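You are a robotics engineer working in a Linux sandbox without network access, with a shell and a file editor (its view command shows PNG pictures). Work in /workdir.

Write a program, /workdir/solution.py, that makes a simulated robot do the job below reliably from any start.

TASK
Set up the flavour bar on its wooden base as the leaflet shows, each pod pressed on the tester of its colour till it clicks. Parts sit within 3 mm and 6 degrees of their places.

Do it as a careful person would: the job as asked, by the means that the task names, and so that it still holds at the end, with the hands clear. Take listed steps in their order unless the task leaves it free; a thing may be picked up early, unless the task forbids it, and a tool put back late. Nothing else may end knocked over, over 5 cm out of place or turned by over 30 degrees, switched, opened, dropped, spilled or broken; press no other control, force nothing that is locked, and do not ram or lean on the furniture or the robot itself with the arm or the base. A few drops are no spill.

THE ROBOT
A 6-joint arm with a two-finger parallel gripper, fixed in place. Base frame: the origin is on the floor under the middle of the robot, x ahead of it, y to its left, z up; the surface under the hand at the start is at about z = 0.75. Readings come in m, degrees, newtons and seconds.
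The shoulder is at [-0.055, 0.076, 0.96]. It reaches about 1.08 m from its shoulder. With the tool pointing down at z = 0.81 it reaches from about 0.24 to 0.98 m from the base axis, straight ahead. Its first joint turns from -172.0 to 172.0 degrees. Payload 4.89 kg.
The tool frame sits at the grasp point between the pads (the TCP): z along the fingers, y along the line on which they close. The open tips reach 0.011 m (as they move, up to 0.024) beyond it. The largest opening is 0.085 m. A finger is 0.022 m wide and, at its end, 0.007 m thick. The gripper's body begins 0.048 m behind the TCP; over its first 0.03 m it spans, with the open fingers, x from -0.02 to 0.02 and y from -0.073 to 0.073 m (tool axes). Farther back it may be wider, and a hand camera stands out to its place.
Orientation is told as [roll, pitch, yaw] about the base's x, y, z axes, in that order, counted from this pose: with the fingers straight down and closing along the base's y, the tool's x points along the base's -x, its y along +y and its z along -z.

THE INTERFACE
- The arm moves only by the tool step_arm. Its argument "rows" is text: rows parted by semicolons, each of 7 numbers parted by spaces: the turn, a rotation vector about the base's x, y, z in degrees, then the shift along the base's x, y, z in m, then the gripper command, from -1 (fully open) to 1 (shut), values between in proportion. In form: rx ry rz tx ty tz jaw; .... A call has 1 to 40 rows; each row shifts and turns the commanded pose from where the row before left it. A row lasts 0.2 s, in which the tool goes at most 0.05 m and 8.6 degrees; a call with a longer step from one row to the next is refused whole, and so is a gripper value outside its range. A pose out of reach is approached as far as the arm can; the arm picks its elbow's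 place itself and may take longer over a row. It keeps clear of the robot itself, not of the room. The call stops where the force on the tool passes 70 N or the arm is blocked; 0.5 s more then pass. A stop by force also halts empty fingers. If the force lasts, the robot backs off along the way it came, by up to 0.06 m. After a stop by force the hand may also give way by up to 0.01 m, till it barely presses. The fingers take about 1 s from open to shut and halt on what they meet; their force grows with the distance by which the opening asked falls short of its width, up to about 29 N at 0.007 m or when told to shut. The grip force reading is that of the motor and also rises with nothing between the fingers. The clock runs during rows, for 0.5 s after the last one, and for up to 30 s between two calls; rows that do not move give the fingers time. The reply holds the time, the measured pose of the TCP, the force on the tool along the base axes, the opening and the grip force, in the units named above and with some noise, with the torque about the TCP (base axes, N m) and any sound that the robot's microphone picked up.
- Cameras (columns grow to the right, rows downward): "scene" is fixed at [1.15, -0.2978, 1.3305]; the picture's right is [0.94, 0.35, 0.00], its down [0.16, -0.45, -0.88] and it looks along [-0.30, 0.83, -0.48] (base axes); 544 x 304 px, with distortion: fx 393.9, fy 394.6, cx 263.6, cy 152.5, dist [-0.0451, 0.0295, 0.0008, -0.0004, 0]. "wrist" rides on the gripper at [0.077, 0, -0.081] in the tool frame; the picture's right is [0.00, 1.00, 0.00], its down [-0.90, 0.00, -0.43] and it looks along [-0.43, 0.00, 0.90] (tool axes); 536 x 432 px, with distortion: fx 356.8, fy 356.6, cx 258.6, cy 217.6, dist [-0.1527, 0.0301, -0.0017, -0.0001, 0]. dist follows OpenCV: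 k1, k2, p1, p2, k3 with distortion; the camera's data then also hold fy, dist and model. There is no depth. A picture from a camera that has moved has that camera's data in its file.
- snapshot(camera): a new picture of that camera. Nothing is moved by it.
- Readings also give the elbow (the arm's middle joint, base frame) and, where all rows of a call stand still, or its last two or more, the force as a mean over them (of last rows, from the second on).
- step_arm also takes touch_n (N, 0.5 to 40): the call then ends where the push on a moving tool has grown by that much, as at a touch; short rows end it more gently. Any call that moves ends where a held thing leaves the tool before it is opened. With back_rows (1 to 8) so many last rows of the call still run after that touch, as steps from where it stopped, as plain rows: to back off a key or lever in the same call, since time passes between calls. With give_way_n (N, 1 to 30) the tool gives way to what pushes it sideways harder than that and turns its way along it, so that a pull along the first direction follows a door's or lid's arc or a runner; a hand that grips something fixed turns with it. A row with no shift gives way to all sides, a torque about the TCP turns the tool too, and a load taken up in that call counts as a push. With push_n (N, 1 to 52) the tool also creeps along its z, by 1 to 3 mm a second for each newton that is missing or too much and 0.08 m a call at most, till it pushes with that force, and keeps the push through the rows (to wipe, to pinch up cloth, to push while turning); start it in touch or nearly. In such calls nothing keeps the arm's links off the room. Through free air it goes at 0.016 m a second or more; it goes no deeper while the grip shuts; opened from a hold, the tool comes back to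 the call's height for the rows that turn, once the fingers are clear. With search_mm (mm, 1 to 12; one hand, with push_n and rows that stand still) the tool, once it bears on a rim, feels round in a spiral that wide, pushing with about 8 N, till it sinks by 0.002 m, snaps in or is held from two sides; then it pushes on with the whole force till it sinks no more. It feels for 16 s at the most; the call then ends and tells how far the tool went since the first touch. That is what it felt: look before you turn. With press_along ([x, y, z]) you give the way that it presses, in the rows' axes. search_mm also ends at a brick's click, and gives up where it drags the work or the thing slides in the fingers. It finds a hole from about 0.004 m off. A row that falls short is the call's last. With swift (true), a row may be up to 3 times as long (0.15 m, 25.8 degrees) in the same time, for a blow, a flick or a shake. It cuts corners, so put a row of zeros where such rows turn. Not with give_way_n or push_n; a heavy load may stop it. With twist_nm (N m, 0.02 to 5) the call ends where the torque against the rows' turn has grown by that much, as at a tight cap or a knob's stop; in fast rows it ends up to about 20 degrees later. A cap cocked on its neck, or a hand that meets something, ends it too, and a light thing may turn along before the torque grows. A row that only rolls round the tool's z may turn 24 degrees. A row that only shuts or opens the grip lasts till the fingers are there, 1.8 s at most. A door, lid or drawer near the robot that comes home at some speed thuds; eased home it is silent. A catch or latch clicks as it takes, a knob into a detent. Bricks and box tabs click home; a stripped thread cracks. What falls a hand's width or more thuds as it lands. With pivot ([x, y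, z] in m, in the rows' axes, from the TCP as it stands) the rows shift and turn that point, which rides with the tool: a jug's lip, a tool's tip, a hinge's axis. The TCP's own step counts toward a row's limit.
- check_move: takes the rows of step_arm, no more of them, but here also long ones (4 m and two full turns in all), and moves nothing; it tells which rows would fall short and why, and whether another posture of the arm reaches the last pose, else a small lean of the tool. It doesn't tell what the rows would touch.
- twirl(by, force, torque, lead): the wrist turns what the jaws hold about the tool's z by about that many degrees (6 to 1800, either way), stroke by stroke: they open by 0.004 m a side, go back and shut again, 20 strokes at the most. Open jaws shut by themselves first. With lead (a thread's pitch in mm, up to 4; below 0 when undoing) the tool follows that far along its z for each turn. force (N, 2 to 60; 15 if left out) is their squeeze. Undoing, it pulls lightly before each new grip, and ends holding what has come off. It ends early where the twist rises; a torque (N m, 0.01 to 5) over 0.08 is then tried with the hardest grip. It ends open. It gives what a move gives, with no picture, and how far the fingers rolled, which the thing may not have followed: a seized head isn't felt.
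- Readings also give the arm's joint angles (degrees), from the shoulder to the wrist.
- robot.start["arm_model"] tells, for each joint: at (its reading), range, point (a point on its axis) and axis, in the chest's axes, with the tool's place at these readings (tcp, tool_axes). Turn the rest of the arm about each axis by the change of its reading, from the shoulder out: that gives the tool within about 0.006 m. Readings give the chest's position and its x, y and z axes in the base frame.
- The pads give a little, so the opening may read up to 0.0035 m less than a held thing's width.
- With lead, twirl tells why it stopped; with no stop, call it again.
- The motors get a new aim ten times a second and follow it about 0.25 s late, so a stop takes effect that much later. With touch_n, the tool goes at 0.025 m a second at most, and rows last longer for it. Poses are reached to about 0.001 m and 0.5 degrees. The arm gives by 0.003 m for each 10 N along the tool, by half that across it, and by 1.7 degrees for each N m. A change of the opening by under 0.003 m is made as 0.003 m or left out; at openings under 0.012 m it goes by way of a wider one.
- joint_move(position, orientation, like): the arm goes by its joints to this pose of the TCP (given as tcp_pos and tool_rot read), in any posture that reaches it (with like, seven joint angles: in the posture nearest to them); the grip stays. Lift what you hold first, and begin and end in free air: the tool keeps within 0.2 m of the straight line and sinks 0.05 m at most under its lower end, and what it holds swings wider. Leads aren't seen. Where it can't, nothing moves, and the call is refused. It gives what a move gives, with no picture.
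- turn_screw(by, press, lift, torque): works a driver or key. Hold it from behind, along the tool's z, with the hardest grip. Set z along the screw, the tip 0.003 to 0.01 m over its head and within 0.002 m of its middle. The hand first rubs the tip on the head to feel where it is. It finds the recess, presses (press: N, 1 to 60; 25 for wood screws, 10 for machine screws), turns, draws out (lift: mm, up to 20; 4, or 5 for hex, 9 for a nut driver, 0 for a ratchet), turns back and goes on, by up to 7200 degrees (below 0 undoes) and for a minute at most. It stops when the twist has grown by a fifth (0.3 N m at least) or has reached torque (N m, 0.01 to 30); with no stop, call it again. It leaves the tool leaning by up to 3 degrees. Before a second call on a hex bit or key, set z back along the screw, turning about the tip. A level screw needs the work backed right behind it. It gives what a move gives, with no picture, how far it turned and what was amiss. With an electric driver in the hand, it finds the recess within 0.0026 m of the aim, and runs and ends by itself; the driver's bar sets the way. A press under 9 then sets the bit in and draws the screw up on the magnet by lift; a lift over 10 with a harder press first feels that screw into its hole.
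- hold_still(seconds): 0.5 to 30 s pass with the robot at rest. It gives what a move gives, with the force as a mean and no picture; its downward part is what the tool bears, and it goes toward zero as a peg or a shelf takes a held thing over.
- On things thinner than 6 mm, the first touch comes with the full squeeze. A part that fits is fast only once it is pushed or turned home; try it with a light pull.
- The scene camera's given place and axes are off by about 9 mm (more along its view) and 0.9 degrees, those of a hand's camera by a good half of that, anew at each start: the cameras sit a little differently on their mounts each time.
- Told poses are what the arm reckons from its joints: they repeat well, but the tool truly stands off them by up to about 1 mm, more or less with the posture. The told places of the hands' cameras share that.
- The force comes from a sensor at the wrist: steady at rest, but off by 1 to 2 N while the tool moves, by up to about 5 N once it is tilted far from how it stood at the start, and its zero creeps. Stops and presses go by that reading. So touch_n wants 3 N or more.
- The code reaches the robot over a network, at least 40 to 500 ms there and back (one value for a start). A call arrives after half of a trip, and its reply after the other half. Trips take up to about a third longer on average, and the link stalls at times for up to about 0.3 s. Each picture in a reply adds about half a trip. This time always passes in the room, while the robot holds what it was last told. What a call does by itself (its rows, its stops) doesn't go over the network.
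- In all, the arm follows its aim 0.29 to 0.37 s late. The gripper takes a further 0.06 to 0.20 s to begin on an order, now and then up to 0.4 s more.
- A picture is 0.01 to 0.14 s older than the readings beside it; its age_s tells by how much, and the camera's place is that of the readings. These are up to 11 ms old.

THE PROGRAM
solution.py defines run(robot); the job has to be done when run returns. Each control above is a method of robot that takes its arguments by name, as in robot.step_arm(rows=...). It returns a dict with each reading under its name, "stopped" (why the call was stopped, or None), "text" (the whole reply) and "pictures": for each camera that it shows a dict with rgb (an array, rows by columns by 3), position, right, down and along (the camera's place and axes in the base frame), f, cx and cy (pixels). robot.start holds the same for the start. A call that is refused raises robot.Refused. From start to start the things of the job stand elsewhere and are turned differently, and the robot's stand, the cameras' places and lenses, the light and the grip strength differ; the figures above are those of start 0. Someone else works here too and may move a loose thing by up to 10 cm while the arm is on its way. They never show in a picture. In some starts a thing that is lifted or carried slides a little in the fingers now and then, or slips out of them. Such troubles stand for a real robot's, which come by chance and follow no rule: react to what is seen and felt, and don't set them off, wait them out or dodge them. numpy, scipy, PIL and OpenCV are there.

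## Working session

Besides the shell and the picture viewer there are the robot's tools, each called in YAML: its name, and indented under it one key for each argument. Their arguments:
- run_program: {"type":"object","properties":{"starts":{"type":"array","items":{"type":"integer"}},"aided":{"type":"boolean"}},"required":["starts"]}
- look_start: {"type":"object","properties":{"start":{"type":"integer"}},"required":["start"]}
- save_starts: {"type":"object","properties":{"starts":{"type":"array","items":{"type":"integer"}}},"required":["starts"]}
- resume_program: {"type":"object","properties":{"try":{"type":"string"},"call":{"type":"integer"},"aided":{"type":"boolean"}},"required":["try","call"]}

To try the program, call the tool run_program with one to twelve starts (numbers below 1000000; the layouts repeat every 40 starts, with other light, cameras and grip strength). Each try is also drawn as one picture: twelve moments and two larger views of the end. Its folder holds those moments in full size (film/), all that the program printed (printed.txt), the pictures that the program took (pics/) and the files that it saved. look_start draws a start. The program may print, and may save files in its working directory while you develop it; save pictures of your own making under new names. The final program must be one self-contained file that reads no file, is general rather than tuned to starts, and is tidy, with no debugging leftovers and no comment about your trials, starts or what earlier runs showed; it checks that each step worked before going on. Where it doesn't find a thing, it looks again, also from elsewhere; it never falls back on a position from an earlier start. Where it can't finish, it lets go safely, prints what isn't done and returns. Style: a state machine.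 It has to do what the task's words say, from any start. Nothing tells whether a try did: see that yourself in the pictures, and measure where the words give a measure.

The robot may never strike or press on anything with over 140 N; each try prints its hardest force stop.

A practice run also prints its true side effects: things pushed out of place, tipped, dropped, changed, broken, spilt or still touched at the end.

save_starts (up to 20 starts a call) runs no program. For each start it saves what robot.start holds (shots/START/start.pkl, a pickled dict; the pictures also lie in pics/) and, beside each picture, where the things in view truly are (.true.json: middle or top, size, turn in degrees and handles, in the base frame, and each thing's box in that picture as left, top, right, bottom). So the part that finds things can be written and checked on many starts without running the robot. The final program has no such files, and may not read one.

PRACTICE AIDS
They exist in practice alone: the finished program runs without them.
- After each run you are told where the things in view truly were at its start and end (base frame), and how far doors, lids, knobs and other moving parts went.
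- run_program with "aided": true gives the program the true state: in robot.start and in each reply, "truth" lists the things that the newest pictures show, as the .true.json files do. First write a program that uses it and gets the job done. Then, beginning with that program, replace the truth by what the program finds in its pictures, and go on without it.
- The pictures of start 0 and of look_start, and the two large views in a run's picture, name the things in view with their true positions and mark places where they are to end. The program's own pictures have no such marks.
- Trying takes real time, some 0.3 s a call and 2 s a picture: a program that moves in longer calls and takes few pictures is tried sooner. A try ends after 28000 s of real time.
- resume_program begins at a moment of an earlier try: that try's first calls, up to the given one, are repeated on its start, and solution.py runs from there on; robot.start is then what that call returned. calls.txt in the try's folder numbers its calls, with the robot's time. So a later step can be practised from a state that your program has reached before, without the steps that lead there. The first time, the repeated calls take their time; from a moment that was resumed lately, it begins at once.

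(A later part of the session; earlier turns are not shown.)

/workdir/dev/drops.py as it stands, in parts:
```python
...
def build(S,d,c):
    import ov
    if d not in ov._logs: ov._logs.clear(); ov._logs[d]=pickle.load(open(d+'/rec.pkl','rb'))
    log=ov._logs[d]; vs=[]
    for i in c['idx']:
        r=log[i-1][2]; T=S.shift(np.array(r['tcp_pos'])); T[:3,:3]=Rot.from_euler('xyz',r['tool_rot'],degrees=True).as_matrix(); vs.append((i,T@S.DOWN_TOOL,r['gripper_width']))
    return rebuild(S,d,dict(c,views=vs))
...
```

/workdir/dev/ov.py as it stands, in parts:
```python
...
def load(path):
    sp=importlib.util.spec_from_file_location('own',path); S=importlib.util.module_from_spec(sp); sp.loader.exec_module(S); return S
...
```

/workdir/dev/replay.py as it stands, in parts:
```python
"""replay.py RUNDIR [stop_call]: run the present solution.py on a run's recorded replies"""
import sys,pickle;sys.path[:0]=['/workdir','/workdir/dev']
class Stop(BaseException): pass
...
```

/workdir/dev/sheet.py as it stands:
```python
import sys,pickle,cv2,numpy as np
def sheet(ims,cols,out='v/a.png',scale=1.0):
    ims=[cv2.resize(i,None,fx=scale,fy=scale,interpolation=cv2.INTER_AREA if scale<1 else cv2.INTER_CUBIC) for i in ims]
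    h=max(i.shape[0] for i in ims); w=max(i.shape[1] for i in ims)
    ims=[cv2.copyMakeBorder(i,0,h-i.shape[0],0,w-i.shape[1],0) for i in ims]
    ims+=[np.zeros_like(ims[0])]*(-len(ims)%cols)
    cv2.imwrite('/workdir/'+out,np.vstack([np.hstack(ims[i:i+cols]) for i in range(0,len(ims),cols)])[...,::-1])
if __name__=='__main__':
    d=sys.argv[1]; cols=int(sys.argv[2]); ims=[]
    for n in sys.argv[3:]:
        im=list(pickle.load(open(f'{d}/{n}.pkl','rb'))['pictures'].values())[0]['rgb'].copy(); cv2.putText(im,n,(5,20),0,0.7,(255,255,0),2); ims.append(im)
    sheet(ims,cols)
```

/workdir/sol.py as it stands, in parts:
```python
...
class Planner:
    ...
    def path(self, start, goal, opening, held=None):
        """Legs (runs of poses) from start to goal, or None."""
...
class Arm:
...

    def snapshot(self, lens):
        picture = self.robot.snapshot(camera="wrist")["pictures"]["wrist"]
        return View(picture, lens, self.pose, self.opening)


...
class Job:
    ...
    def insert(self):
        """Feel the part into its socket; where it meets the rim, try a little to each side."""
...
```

run_program:
  starts: [8,25,32,2,6,38]

```text
start 8: the program ran to its end; ended at 876 s after 452 calls; force stops 0; side effects: none; picture: runs/014_start8/film.png
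truly, at the start (base frame, m): flavour bar base middle [0.718, 0.558, 0.765], turned -36.0 degrees; tobacco plate middle [0.857, 0.309, 0.78], turned -50.0 degrees; tobacco tester middle [0.534, 0.741, 0.796], turned -45.0 degrees; menthol plate middle [0.799, 0.38, 0.78], turned -50.0 degrees; menthol tester middle [0.599, 0.676, 0.796], turned -45.0 degrees; vanilla plate middle [0.887, 0.274, 0.78], turned -50.0 degrees; vanilla tester middle [0.502, 0.774, 0.796], turned -45.0 degrees; cherry plate middle [0.828, 0.345, 0.78], turned -50.0 degrees; cherry tester middle [0.567, 0.709, 0.796], turned -45.0 degrees; grooved post middle [0.853, 0.394, 0.834], turned -50.0 degrees; grooved post middle [0.911, 0.325, 0.834], turned -50.0 degrees; header board middle [0.927, 0.397, 0.788], turned -50.0 degrees; tobacco pod middle [0.552, 0.629, 0.781], turned -45.0 degrees; menthol pod middle [0.519, 0.661, 0.781], turned -45.0 degrees; vanilla pod middle [0.49, 0.627, 0.756], turned -148.0 degrees; cherry pod middle [0.549, 0.804, 0.759], turned -157.0 degrees
truly, at the end (base frame, m): flavour bar base middle [0.718, 0.558, 0.765], turned -36.0 degrees; tobacco plate middle [0.632, 0.571, 0.787], turned -36.0 degrees; tobacco tester middle [0.654, 0.602, 0.799], turned -36.0 degrees; menthol plate middle [0.673, 0.541, 0.787], turned -36.0 degrees; menthol tester middle [0.696, 0.572, 0.799], turned -36.0 degrees; vanilla plate middle [0.715, 0.511, 0.787], turned -36.0 degrees; vanilla tester middle [0.738, 0.541, 0.799], turned -36.0 degrees; cherry plate middle [0.759, 0.481, 0.787], turned -36.0 degrees; cherry tester middle [0.779, 0.51, 0.799], turned -36.0 degrees; grooved post middle [0.806, 0.542, 0.82], turned -35.0 degrees; grooved post middle [0.669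, 0.641, 0.835], turned -36.0 degrees; header board middle [0.729, 0.598, 0.862], turned -34.0 degrees; tobacco pod middle [0.654, 0.602, 0.848], turned -36.0 degrees; menthol pod middle [0.696, 0.572, 0.848], turned -36.0 degrees; vanilla pod middle [0.738, 0.541, 0.848], turned 144.0 degrees; cherry pod middle [0.777, 0.507, 0.848], turned 144.0 degrees
post: the base is no longer where it was
post: it is not in its socket
post: it is not where it was seen
post: there is no free way
post: there is no free way
post: there is no free way
post: there is no free way
post: there is no free way
post: there is no free way
Not done: post
calls 453 pics 133 cpu 84 clock 875.7

start 25: the program ran to its end; ended at 962 s after 477 calls; force stops 0; side effects: none; picture: runs/014_start25/film.png
truly, at the start (base frame, m): flavour bar base middle [0.781, 0.483, 0.765], turned -161.0 degrees; tobacco plate middle [0.928, 0.235, 0.78], turned -45.0 degrees; tobacco tester middle [0.605, 0.671, 0.796], turned -45.0 degrees; menthol plate middle [0.863, 0.3, 0.78], turned -45.0 degrees; menthol tester middle [0.67, 0.606, 0.796], turned -45.0 degrees; vanilla plate middle [0.96, 0.203, 0.78], turned -45.0 degrees; vanilla tester middle [0.572, 0.703, 0.796], turned -45.0 degrees; cherry plate middle [0.895, 0.268, 0.78], turned -45.0 degrees; cherry tester middle [0.638, 0.638, 0.796], turned -45.0 degrees; grooved post middle [0.916, 0.319, 0.834], turned -45.0 degrees; grooved post middle [0.979, 0.256, 0.834], turned -45.0 degrees; header board middle [0.989, 0.329, 0.788], turned -45.0 degrees; tobacco pod middle [0.628, 0.508, 0.759], turned 115.0 degrees; menthol pod middle [0.59, 0.591, 0.781], turned -45.0 degrees; vanilla pod middle [0.558, 0.623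, 0.781], turned -45.0 degrees; cherry pod middle [0.527, 0.579, 0.756], turned 168.0 degrees
truly, at the end (base frame, m): flavour bar base middle [0.781, 0.483, 0.765], turned -161.0 degrees; tobacco plate middle [0.841, 0.546, 0.787], turned 19.0 degrees; tobacco tester middle [0.855, 0.511, 0.799], turned -161.0 degrees; menthol plate middle [0.792, 0.529, 0.787], turned 19.0 degrees; menthol tester middle [0.806, 0.494, 0.799], turned -161.0 degrees; vanilla plate middle [0.744, 0.513, 0.787], turned -161.0 degrees; vanilla tester middle [0.756, 0.477, 0.799], turned -161.0 degrees; cherry plate middle [0.695, 0.496, 0.787], turned -161.0 degrees; cherry tester middle [0.707, 0.46, 0.799], turned -160.0 degrees; grooved post middle [0.711, 0.419, 0.835], turned 19.0 degrees; grooved post middle [0.877, 0.476, 0.835], turned 19.0 degrees; header board middle [0.794, 0.448, 0.903], turned 19.0 degrees; tobacco pod middle [0.855, 0.511, 0.848], turned 20.0 degrees; menthol pod middle [0.806, 0.494, 0.848], turned 20.0 degrees; vanilla pod middle [0.756, 0.477, 0.848], turned 19.0 degrees; cherry pod middle [0.707, 0.46, 0.848], turned -159.0 degrees
tobacco pod: stopped in row 7: the held thing left the tool; the commanded pose is now the measured one
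The flavour bar is set up.
calls 478 pics 133 cpu 112 clock 961.6

start 32: the program ran to its end; ended at 719 s after 398 calls; force stops 0; side effects: none; picture: runs/014_start32/film.png
truly, at the start (base frame, m): flavour bar base middle [0.652, 0.488, 0.764], turned -89.0 degrees; tobacco plate middle [0.857, 0.306, 0.78], turned -45.0 degrees; tobacco tester middle [0.534, 0.741, 0.796], turned -45.0 degrees; menthol plate middle [0.792, 0.371, 0.78], turned -45.0 degrees; menthol tester middle [0.599, 0.676, 0.796], turned -45.0 degrees; vanilla plate middle [0.889, 0.273, 0.78], turned -45.0 degrees; vanilla tester middle [0.502, 0.774, 0.796], turned -45.0 degrees; cherry plate middle [0.824, 0.338, 0.78], turned -45.0 degrees; cherry tester middle [0.567, 0.709, 0.796], turned -45.0 degrees; grooved post middle [0.845, 0.39, 0.834], turned -45.0 degrees; grooved post middle [0.909, 0.326, 0.834], turned -45.0 degrees; header board middle [0.918, 0.4, 0.788], turned -45.0 degrees; tobacco pod middle [0.466, 0.654, 0.756], turned -135.0 degrees; menthol pod middle [0.519, 0.661, 0.781], turned -45.0 degrees; vanilla pod middle [0.492, 0.622, 0.756], turned 74.0 degrees; cherry pod middle [0.515, 0.841, 0.759], turned -59.0 degrees
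truly, at the end (base frame, m): flavour bar base middle [0.652, 0.488, 0.764], turned -89.0 degrees; tobacco plate middle [0.61, 0.565, 0.787], turned -89.0 degrees; tobacco tester middle [0.649, 0.566, 0.799], turned -89.0 degrees; menthol plate middle [0.611, 0.513, 0.786], turned -89.0 degrees; menthol tester middle [0.65, 0.513, 0.798], turned -89.0 degrees; vanilla plate middle [0.612, 0.461, 0.785], turned -89.0 degrees; vanilla tester middle [0.65, 0.461, 0.797], turned -89.0 degrees; cherry plate middle [0.613, 0.409, 0.784], turned -89.0 degrees; cherry tester middle [0.651, 0.41, 0.797], turned -89.0 degrees; grooved post middle [0.688, 0.575, 0.836], turned -89.0 degrees; grooved post middle [0.691, 0.4, 0.833], turned -89.0 degrees; header board middle [0.689, 0.486, 0.902], turned -89.0 degrees; tobacco pod middle [0.649, 0.565, 0.848], turned 93.0 degrees; menthol pod middle [0.65, 0.512, 0.847], turned -89.0 degrees; vanilla pod middle [0.65, 0.461, 0.846], turned 91.0 degrees; cherry pod middle [0.651, 0.409, 0.845], turned 92.0 degrees
The flavour bar is set up.
calls 399 pics 115 cpu 84 clock 718.9

start 2: the program ran to its end; ended at 995 s after 441 calls; force stops 0; side effects: none; picture: runs/014_start2/film.png
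truly, at the start (base frame, m): flavour bar base middle [0.614, 0.453, 0.764], turned -154.0 degrees; tobacco plate middle [0.786, 0.305, 0.78], turned -45.0 degrees; tobacco tester middle [0.464, 0.741, 0.796], turned -45.0 degrees; menthol plate middle [0.721, 0.371, 0.78], turned -45.0 degrees; menthol tester middle [0.529, 0.676, 0.796], turned -45.0 degrees; vanilla plate middle [0.819, 0.273, 0.78], turned -45.0 degrees; vanilla tester middle [0.431, 0.774, 0.796], turned -45.0 degrees; cherry plate middle [0.754, 0.338, 0.78], turned -45.0 degrees; cherry tester middle [0.496, 0.709, 0.796], turned -45.0 degrees; grooved post middle [0.774, 0.39, 0.834], turned -45.0 degrees; grooved post middle [0.838, 0.326, 0.834], turned -45.0 degrees; header board middle [0.848, 0.4, 0.788], turned -45.0 degrees; tobacco pod middle [0.449, 0.599, 0.756], turned 34.0 degrees; menthol pod middle [0.449, 0.661, 0.781], turned -45.0 degrees; vanilla pod middle [0.416, 0.694, 0.781], turned -45.0 degrees; cherry pod middle [0.398, 0.643, 0.756], turned -96.0 degrees
truly, at the end (base frame, m): flavour bar base middle [0.614, 0.453, 0.764], turned -154.0 degrees; tobacco plate middle [0.733, 0.281, 0.752], turned -63.0 degrees; tobacco tester middle [0.683, 0.489, 0.799], turned -153.0 degrees; menthol plate middle [0.62, 0.499, 0.786], turned -154.0 degrees; menthol tester middle [0.636, 0.466, 0.798], turned -153.0 degrees; vanilla plate middle [0.573, 0.476, 0.785], turned -154.0 degrees; vanilla tester middle [0.59, 0.443, 0.797], turned -154.0 degrees; cherry plate middle [0.526, 0.454, 0.784], turned -154.0 degrees; cherry tester middle [0.543, 0.42, 0.796], turned -152.0 degrees; grooved post middle [0.551, 0.379, 0.833], turned -154.0 degrees; grooved post middle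 [0.709, 0.457, 0.835], turned -154.0 degrees; header board middle [0.628, 0.417, 0.902], turned -154.0 degrees; tobacco pod middle [0.683, 0.488, 0.847], turned 27.0 degrees; menthol pod middle [0.636, 0.466, 0.847], turned 27.0 degrees; vanilla pod middle [0.589, 0.442, 0.846], turned 26.0 degrees; cherry pod middle [0.542, 0.42, 0.845], turned -151.0 degrees
tobacco plate: stopped in row 9: the held thing left the tool; the commanded pose is now the measured one
tobacco plate: there is no room to take it
tobacco plate: there is no room to take it
tobacco plate: there is no room to take it
tobacco plate: there is no room to take it
tobacco plate: there is no room to take it
tobacco plate: there is no room to take it
tobacco plate: there is no room to take it
tobacco plate: there is no room to take it
Not done: tobacco plate
calls 442 pics 133 cpu 135 clock 993.9

start 6: the program ran to its end; ended at 888 s after 477 calls; force stops 0; side effects: none; picture: runs/014_start6/film.png
truly, at the start (base frame, m): flavour bar base middle [0.693, 0.582, 0.765], turned -138.0 degrees; tobacco plate middle [0.85, 0.305, 0.78], turned -49.0 degrees; tobacco tester middle [0.535, 0.741, 0.796], turned -45.0 degrees; menthol plate middle [0.79, 0.374, 0.78], turned -49.0 degrees; menthol tester middle [0.6, 0.676, 0.796], turned -45.0 degrees; vanilla plate middle [0.88, 0.27, 0.78], turned -49.0 degrees; vanilla tester middle [0.502, 0.774, 0.796], turned -45.0 degrees; cherry plate middle [0.82, 0.34, 0.78], turned -49.0 degrees; cherry tester middle [0.567, 0.709, 0.796], turned -45.0 degrees; grooved post middle [0.844, 0.39, 0.834], turned -49.0 degrees; grooved post middle [0.903, 0.322, 0.834], turned -49.0 degrees; header board middle [0.918, 0.394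, 0.788], turned -49.0 degrees; tobacco pod middle [0.47, 0.637, 0.756], turned 160.0 degrees; menthol pod middle [0.52, 0.661, 0.781], turned -45.0 degrees; vanilla pod middle [0.52, 0.596, 0.756], turned -152.0 degrees; cherry pod middle [0.654, 0.696, 0.759], turned -177.0 degrees
truly, at the end (base frame, m): flavour bar base middle [0.693, 0.582, 0.765], turned -138.0 degrees; tobacco plate middle [0.725, 0.664, 0.787], turned 42.0 degrees; tobacco tester middle [0.751, 0.635, 0.799], turned -138.0 degrees; menthol plate middle [0.686, 0.629, 0.787], turned -138.0 degrees; menthol tester middle [0.712, 0.601, 0.799], turned -138.0 degrees; vanilla plate middle [0.647, 0.594, 0.787], turned -138.0 degrees; vanilla tester middle [0.672, 0.566, 0.799], turned -138.0 degrees; cherry plate middle [0.608, 0.56, 0.787], turned -138.0 degrees; cherry tester middle [0.634, 0.532, 0.799], turned -139.0 degrees; grooved post middle [0.784, 0.612, 0.835], turned 42.0 degrees; grooved post middle [0.653, 0.495, 0.835], turned -139.0 degrees; header board middle [0.719, 0.554, 0.903], turned 42.0 degrees; tobacco pod middle [0.751, 0.635, 0.848], turned 42.0 degrees; menthol pod middle [0.712, 0.601, 0.848], turned -138.0 degrees; vanilla pod middle [0.672, 0.566, 0.848], turned 42.0 degrees; cherry pod middle [0.634, 0.532, 0.848], turned 41.0 degrees
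tobacco pod: a pose was out of reach
The flavour bar is set up.
calls 478 pics 131 cpu 100 clock 887.5

start 38: the program ran to its end; ended at 949 s after 471 calls; force stops 0; side effects: none; picture: runs/014_start38/film.png
truly, at the start (base frame, m): flavour bar base middle [0.805, 0.398, 0.765], turned 23.0 degrees; tobacco plate middle [0.928, 0.164, 0.78], turned -45.0 degrees; tobacco tester middle [0.605, 0.6, 0.796], turned -45.0 degrees; menthol plate middle [0.863, 0.229, 0.78], turned -45.0 degrees; menthol tester middle [0.67, 0.535, 0.796], turned -45.0 degrees; vanilla plate middle [0.96, 0.132, 0.78], turned -45.0 degrees; vanilla tester middle [0.573, 0.632, 0.796], turned -45.0 degrees; cherry plate middle [0.895, 0.197, 0.78], turned -45.0 degrees; cherry tester middle [0.638, 0.567, 0.796], turned -45.0 degrees; grooved post middle [0.916, 0.248, 0.834], turned -45.0 degrees; grooved post middle [0.979, 0.185, 0.834], turned -45.0 degrees; header board middle [0.989, 0.258, 0.788], turned -45.0 degrees; tobacco pod middle [0.711, 0.493, 0.759], turned 13.0 degrees; menthol pod middle [0.59, 0.52, 0.781], turned -45.0 degrees; vanilla pod middle [0.525, 0.515, 0.756], turned -174.0 degrees; cherry pod middle [0.59, 0.688, 0.759], turned 59.0 degrees
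truly, at the end (base frame, m): flavour bar base middle [0.805, 0.398, 0.765], turned 23.0 degrees; tobacco plate middle [0.75, 0.33, 0.787], turned 23.0 degrees; tobacco tester middle [0.735, 0.365, 0.799], turned 22.0 degrees; menthol plate middle [0.797, 0.351, 0.787], turned 23.0 degrees; menthol tester middle [0.782, 0.385, 0.799], turned 23.0 degrees; vanilla plate middle [0.845, 0.371, 0.787], turned 23.0 degrees; vanilla tester middle [0.83, 0.406, 0.799], turned 24.0 degrees; cherry plate middle [0.892, 0.392, 0.787], turned -157.0 degrees; cherry tester middle [0.878, 0.427, 0.799], turned 24.0 degrees; grooved post middle [0.709, 0.397, 0.835], turned -157.0 degrees; grooved post middle [0.871, 0.468, 0.835], turned 23.0 degrees; header board middle [0.79, 0.432, 0.903], turned 23.0 degrees; tobacco pod middle [0.735, 0.365, 0.848], turned 20.0 degrees; menthol pod middle [0.782, 0.385, 0.848], turned -156.0 degrees; vanilla pod middle [0.83, 0.406, 0.848], turned 25.0 degrees; cherry pod middle [0.878, 0.427, 0.848], turned -156.0 degrees
cherry pod: it is not where it was seen
cherry pod: it is not to be seen
cherry pod: the fingers did not close on it
The flavour bar is set up.
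calls 472 pics 137 cpu 137 clock 948.7
```

```bash
cd /workdir; cp sol.py dev/sol_v2.py; python3 dev/sumr.py runs/014_* | grep -v -E "^\[[0-9]+\] \w+ w[0-9]+ t[0-9]+/[0-9]+(>table)?( -?[0-3]\.[0-9])?( \+-?[0-3]\.[0-9])*( chk\.[06-9][0-9] z\S+)?( PRESS !snap chk\S+ z\S+)?( SEARCH)?( CHOOSE_STOP)?$" | cut -c1-260
```

```text
== runs/014_start2
[19] topl w4 t10/9 !thud stopped in row 9: the hel <stopped in row 9: the held t> SEARCH
[38] topl CHOOSE_STOP DRAG <there is no room to take it>
[99] topl CHOOSE_STOP DRAG <there is no room to take it>
[106] topl CHOOSE_STOP DRAG <there is no room to take it>
[113] topl CHOOSE_STOP DRAG <there is no room to take it>
[120] topl CHOOSE_STOP DRAG <there is no room to take it>
[127] topl CHOOSE_STOP DRAG <there is no room to take it>
[134] topl CHOOSE_STOP DRAG <there is no room to take it>
[141] topl CHOOSE_STOP DRAG <there is no room to take it>
[200] chte w24 t0/1 14.8 -1.0 chk.91 z-0.9
[283] topo CHOOSE_STOP w35 t2/0>table
[330] chpo CHOOSE_STOP DRAG SEARCH
[348] chpo w24 t46/45 6.5 1.4 chk.79 z0.2 PRESS !snap chk.94 z-0.
[416] header w4 t0/1 3.7 +3.5 +3.2 chk.90 z-1.4 REVIEW <tobacco plate> <calls 442 pics 133 cpu 135 c>
== runs/014_start25
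[129] vate w24 t0/0 26.0 25.9 12.4 +8.8 chk.83 z-0.3
[237] topo CHOOSE_STOP w35 t7/0>table
[255] topo w24 t55/35>rack !stopped in row 7: the held thi <stopped in row 7: the held t> SEARCH
[274] topo CHOOSE_STOP w24 t6/0>table
[294] chpo CHOOSE_STOP w24 t2/0>table
[341] topo CHOOSE_STOP w24 t1/0>table
[359] topo w24 t55/35>rack 0.4
[378] topo w13 t10/11 7.4 1.2 chk.86 z1.4 PRESS !snap chk.84 z0.6
[444] header w4 t35/35 1.1 chk.93 z2.2 PRESS chk.00 z-1.2 REVIEW <The flavour bar is set up.> <calls 478 pics 133 cpu 112 c>
== runs/014_start32
[198] topo CHOOSE_STOP DRAG SEARCH
[245] vapo CHOOSE_STOP w35 t11/10>table
[294] chpo CHOOSE_STOP w24 t20/20>table
[375] header w4 t15/14 0.5 chk.96 z-1.6 REVIEW <The flavour bar is set up.> <calls 399 pics 115 cpu 84 cl>
== runs/014_start38
[73] chpl w4 t10/10 11.1 -0.7 chk.83 z0.1
[200] topo w24 t23/70 8.7 8.5 8.8 8.4 8.9 2.2 chk.83 z2.1 PRESS !snap chk.79 z1.7
[248] vapo CHOOSE_STOP DRAG SEARCH
[266] vapo w24 t44/46 8.0 1.7 chk.85 z1.6 PRESS !snap chk.79 z0.9 <it is not where it was seen> SEARCH <it is not to be seen> SEARCH
[336] chpo CHOOSE_STOP w35 t18/10>table <the fingers did not close on>
[350] chpo CHOOSE_STOP w35 t18/10>table
[368] chpo w24 t56/35>rack 0.8
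[448] header w4 t20/20 1.4 chk.96 z0.1 REVIEW <The flavour bar is set up.> <calls 472 pics 137 cpu 137 c>
== runs/014_start6
[73] chpl w4 t10/10 12.1 11.1 12.1 0.0 chk.79 z-0.2
[172] mepo w24 t0/0 7.4 0.9 chk.00 z0.6 PRESS !snap chk.91 z0.8 SEARCH
[209] topo CHOOSE_STOP w24 t2/0>table
[227] topo w24 t56/35>rack 0.2
[244] topo w13 t10/10 !out of reach, approached as fa <a pose was out of reach> 1.9
[268] vapo CHOOSE_STOP w35 t9/10>table
[286] vapo w24 t55/35 8.1 1.5 chk.94 z1.6 PRESS !snap chk.94 z0.9
[318] chpo CHOOSE_STOP DRAG SEARCH
[336] chpo CHOOSE_STOP w24 t12/10>table
[446] header w4 t15/15 0.3 chk.00 z3. PRESS chk.00 z-2.6 REVIEW <The flavour bar is set up.> <calls 478 pics 131 cpu 100 c>
== runs/014_start8
[19] topl w4 t10/10 15.8 15.8 3.8 chk.81 z-0.1
[233] vapo CHOOSE_STOP w35 t6/10>table
[282] chpo CHOOSE_STOP w35 t10/10>table
[345] post w18 t10/10 <the base is no longer where > 15.3 +-1.8 chk.48 z0.1
[371] header w4 t25/25 44.0 43.9 39.4 +31.9 +-0.4 chk.45 z-0.1 REVIEW REVIEW <it is not in its socket> SEARCH <it is not where it was seen> SEARCH <there is no free way> <there is no free way> <there is no free way> <there is no free way> <there is no free way
```

```bash
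cd /workdir && grep -n -A42 "CHOOSE_GRASP post" runs/014_start8/trace.txt | cut -c1-130 | sed -n '1,75p' | cut -d- -f2-
```

```text
437:  [327] CHOOSE_GRASP post
       plan cost 0.5 w18 open30 tilt 10/10 lean 0.0 at [ 0.  -2.2 71.7] goal base 
  [327] APPROACH post
       fit plate rack     0.94 n309 [-0.3  0.   1.4 -0.1  0.   0. ]
       fit post           0.95 n70 [ 0.2  0.   0.  -0.   0.  -0. ]
  [330] GRASP post
       feel 5.0 False left 0.7  F [1.0, 0.4, 0.7]
       grip 18.0
  [334] CARRY post
       fit post           0.91 n58 [-0.4  0.2 -0.4  0.1  0.1 -0. ]
       fit post           0.89 n58 [ 0.3  0.2 -1.1  0.1 -0.1 -0. ]
       fit base           0.81 n486 [-0.2 -0.6 -0.2  0.1 -0.  -0.1]
  [336] AIM post
       fit post           0.77 n53 [-0.   0.  -0.1  0.   0.  -0. ]
       fit post           0.76 n53 [ 0.5  0.  -0.6  0.  -0.1 -0. ]
       fit base           0.86 n389 [ 0.1  0.3 -0.1  0.  -0.  -0. ]
  [338] INSERT post
       feel 4.0 True left 6.7 short 0.6 of 19.0 F [1.0, 0.2, 1.3]
  [340] RELEASE post
  [342] CHECK post
       fit base           0.82 n487 [-0.2 -0.1  0.2  0.   0.1 -0. ]
       fit post           0.77 n67 [-0.2 -0.1  0.1 -0.   0.1 -0.1]
  [343] JUDGE post
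  [343] LOCATE post
       fit plate rack     0.97 n217 [ 0.5  0.2  1.1 -0.   0.  -0.1]
       fit post           0.97 n34 [ 0.1  0.  -0.   0.1  0.  -0. ]
463:  [345] CHOOSE_GRASP post
       plan cost 0.5 w18 open30 tilt 10/10 lean 0.0 at [ 0.  -2.2 71.7] goal base 
  [345] APPROACH post
       fit plate rack     0.98 n277 [-0.3 -0.3  1.1 -0.2  0.  -0. ]
       fit post           0.97 n70 [0.  0.  0.1 0.  0.  0.1]
  [348] GRASP post
       feel 5.0 False left 0.8  F [0.9, 0.7, 0.7]
       grip 18.0
  [352] CARRY post
       fit post           0.92 n56 [ 0.6 -0.1  0.4 -0.   0.  -0. ]
       fit post           0.93 n60 [ 0.9 -0.1  0.1 -0.  -0.1 -0. ]
       fit base           0.81 n611 [ 0.1  0.2 -0.1 -0.  -0.   0.1]
  [354] AIM post
       fit post           0.06 n60 [ 0. -0.  0. -0. -0.  0.]
       fit post           0.28 n54 [ 5.6  0.1 -1.4 -0.  14.6  0. ]
       fit post           0.49 n56 [ 5.6  0.2 -3.9  0.  25.7 -0. ]
       fit base           0.19 n345 [ 0.7 -2.9 -0.   0.  -0.  -0.1]
post: the base is no longer where it was
  [356] RECOVER post
  [357] CARRY post
       fit post           0.05 n52 [ 0. -0.  0.  0.  0. -0.]
       fit post           0.40 n66 [ 3.2 -0.5 -0.3  0.1 15.4 -0. ]
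       fit post           0.60 n48 [ 4.8  0.1 -4.9 -0.1 29.7  0. ]
       fit base           0.65 n590 [ 0.2 -0.1  0.2 -0.   0.   0.1]
  [359] AIM post
       fit post           0.06 n57 [-0.1 -0.  -0.   0.   0.  -0. ]
       fit post           0.55 n57 [ 4.1 -0.7  0.4  0.1 15.1 -0. ]
       fit base           0.69 n385 [-0.1  0.2  0.   0.  -0.   0. ]
       fit post           0.30 n58 [-0.   0.1 -0.  -0.  -0.   0. ]
       fit post           0.38 n59 [ 2.  -0.1  0.1  0.1  2.3 -0. ]
       fit post           0.57 n42 [ 3.1  0.7 -1.4 -0.1 23.2  0.1]
       fit base           0.59 n239 [-0.2 -0.1 -0.3  0.  -0.   0.1]
  [363] INSERT post
       feel 4.0 True left 21.4 short 15.3 of 19.0 F [1.3, 1.2, 0.3]
       feel 8.0 False left 4.6 short -1.8 of 19.0 F [1.3, 1.3, 7.6]
  [366] RELEASE post
  [368] CHECK post
       fit base           0.56 n250 [ 0.1 -0.1  0.2 -0.  -0.  -0. ]
       fit post           0.48 n59 [-0.8 -0.1  0.1  0.5 -3.5 -0.1]
  [369] JUDGE post
  [369] LOCATE header
       fit plate rack     0.97 n212 [-0.   0.4  1.  -0.  -0.   0. ]
       fit header         0.95 n51 [ 0.1  0.  -0.  -0.1  0.2  0.1]
```

```bash
cd /workdir && cat > dev/pics.py <<'EOF'
"""pics.py RUNDIR cols scale call.. : the snapshots at or after these calls"""
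import sys,pickle,cv2,numpy as np
sys.path.insert(0,'/workdir/dev')
from sheet import sheet
log=pickle.load(open(sys.argv[1]+'/rec.pkl','rb')); ims=[]; z=float(sys.argv[3])
for c in map(int,sys.argv[4:]):
    i=next(i for i in range(c,len(log)) if log[i][0]=='snapshot'); im=cv2.resize(log[i][2]['pictures']['wrist']['rgb'],None,fx=z,fy=z,interpolation=cv2.INTER_AREA); im=(255*(im/255.)**0.75).astype(np.uint8)
    cv2.putText(im,str(i),(3,16),0,0.55,(255,0,0),2); ims.append(im)
sheet(ims,int(sys.argv[2]))
EOF
python3 dev/pics.py runs/014_start8 3 0.75 353 355 358 360 362 368; cp v/a.png v/b.png; python3 dev/pics.py runs/014_start2 3 0.75 29 35 38; sed -n '/\[19\] CHOOSE/,/\[4[0-9]\] RECOVER/p' runs/014_start2/trace.txt | cut -c1-150 | head -40
```

```text
  [19] CHOOSE_GRASP tobacco plate
       plan cost 0.8 w4 open16 tilt 10/9 lean 0.0 at [-8.4  0.  26.2] goal base 
  [19] APPROACH tobacco plate
       fit plate rack     0.82 n222 [-0.7 -0.3 -0.2  0.   0.   0.1]
       fit tobacco plate  0.77 n39 [ 0.1 -0.2 -0.1 -0.  -0.2  0.6]
  [22] GRASP tobacco plate
       feel 5.0 False left 0.8  F [0.9, 0.0, 0.7]
       grip 4.0
  [26] CARRY tobacco plate
     !![26] heard=thud stopped=stopped in row 9: the held thing left the tool; the commanded pose is now the measured one
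tobacco plate: stopped in row 9: the held thing left the tool; the commanded pose is now the measured one
  [27] RECOVER tobacco plate
  [28] SEARCH tobacco plate
       fit tester rack    0.72 n48 [-0.4 -1.9 -0.1  0.   0.   0. ]
       fit plate rack     0.93 n235 [ 0.   0.6 -0.2  0.   0.  -0.1]
       fit base           0.96 n230 [ 0.9  0.2  0.3 -0.   0.  -0. ]
       seek tobacco plate True [734.7 281.1 751.4] up [ 0.  10.   0.1] None
  [34] INSPECT tobacco plate
       fit tobacco plate  0.99 n129 [-0.4 -0.4  1.2 -0.9  0.5  0.2]
       fit tobacco plate  0.99 n129 [-0.4 -0.4  1.2 -0.9  0.5  0.2]
       fit tobacco plate  0.45 n129 [ 2.3 -1.3  1.1 -0.2 -0.   0.2]
       fit tobacco plate  0.45 n129 [ 2.3 -1.3  1.1 -0.2 -0.   0.2]
  [38] CHOOSE_GRASP tobacco plate
  [38] CHOOSE_STOP tobacco plate
  [40] DRAG tobacco plate
tobacco plate: there is no room to take it
  [40] RECOVER tobacco plate
```

View /workdir/v/b.png

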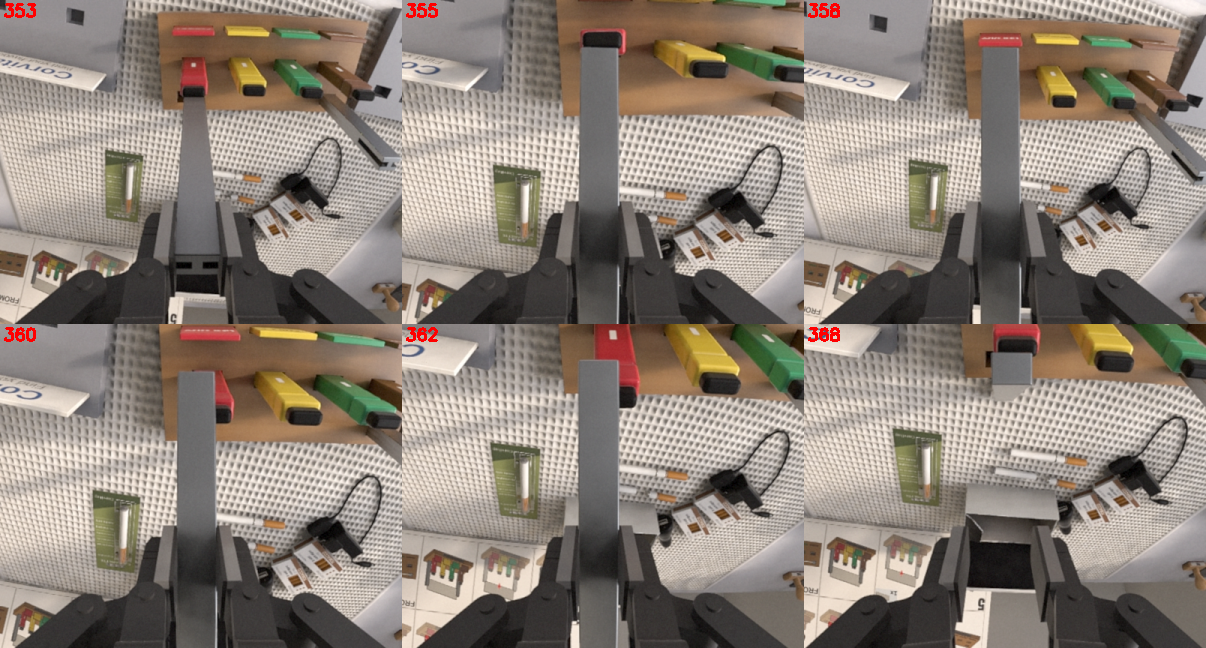

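View /workdir/v/a.png

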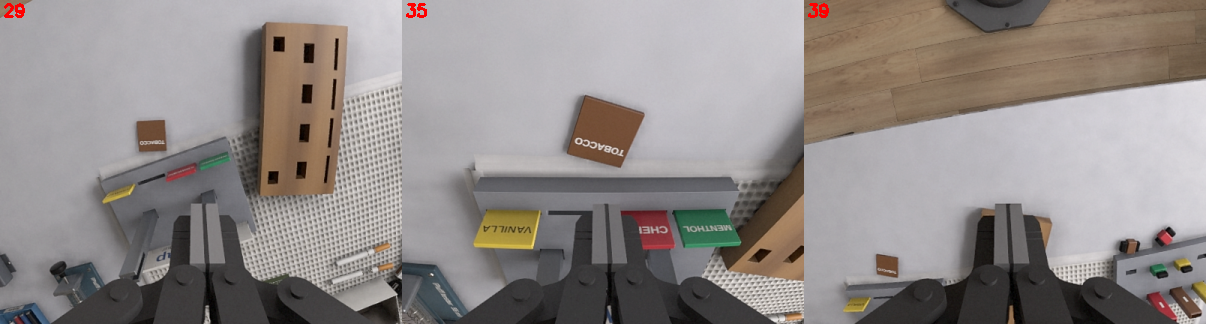

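```bash
cd /workdir; wc -l src/*.py; ls; ls runs 2>/dev/null | tail
```

```text
  285 src/p1_model.py
  292 src/p2_plan.py
  428 src/p3a_vision.py
  229 src/p3x_finder.py
  158 src/p4_scene.py
   79 src/p5_arm.py
  550 src/p6_job.py
 2021 total
build.sh
dev
pics
runs
shots
sol.py
solution.py
src
start0
v
013_start2
013_start25
013_start32
013_start8
014_start2
014_start25
014_start32
014_start38
014_start6
014_start8
```

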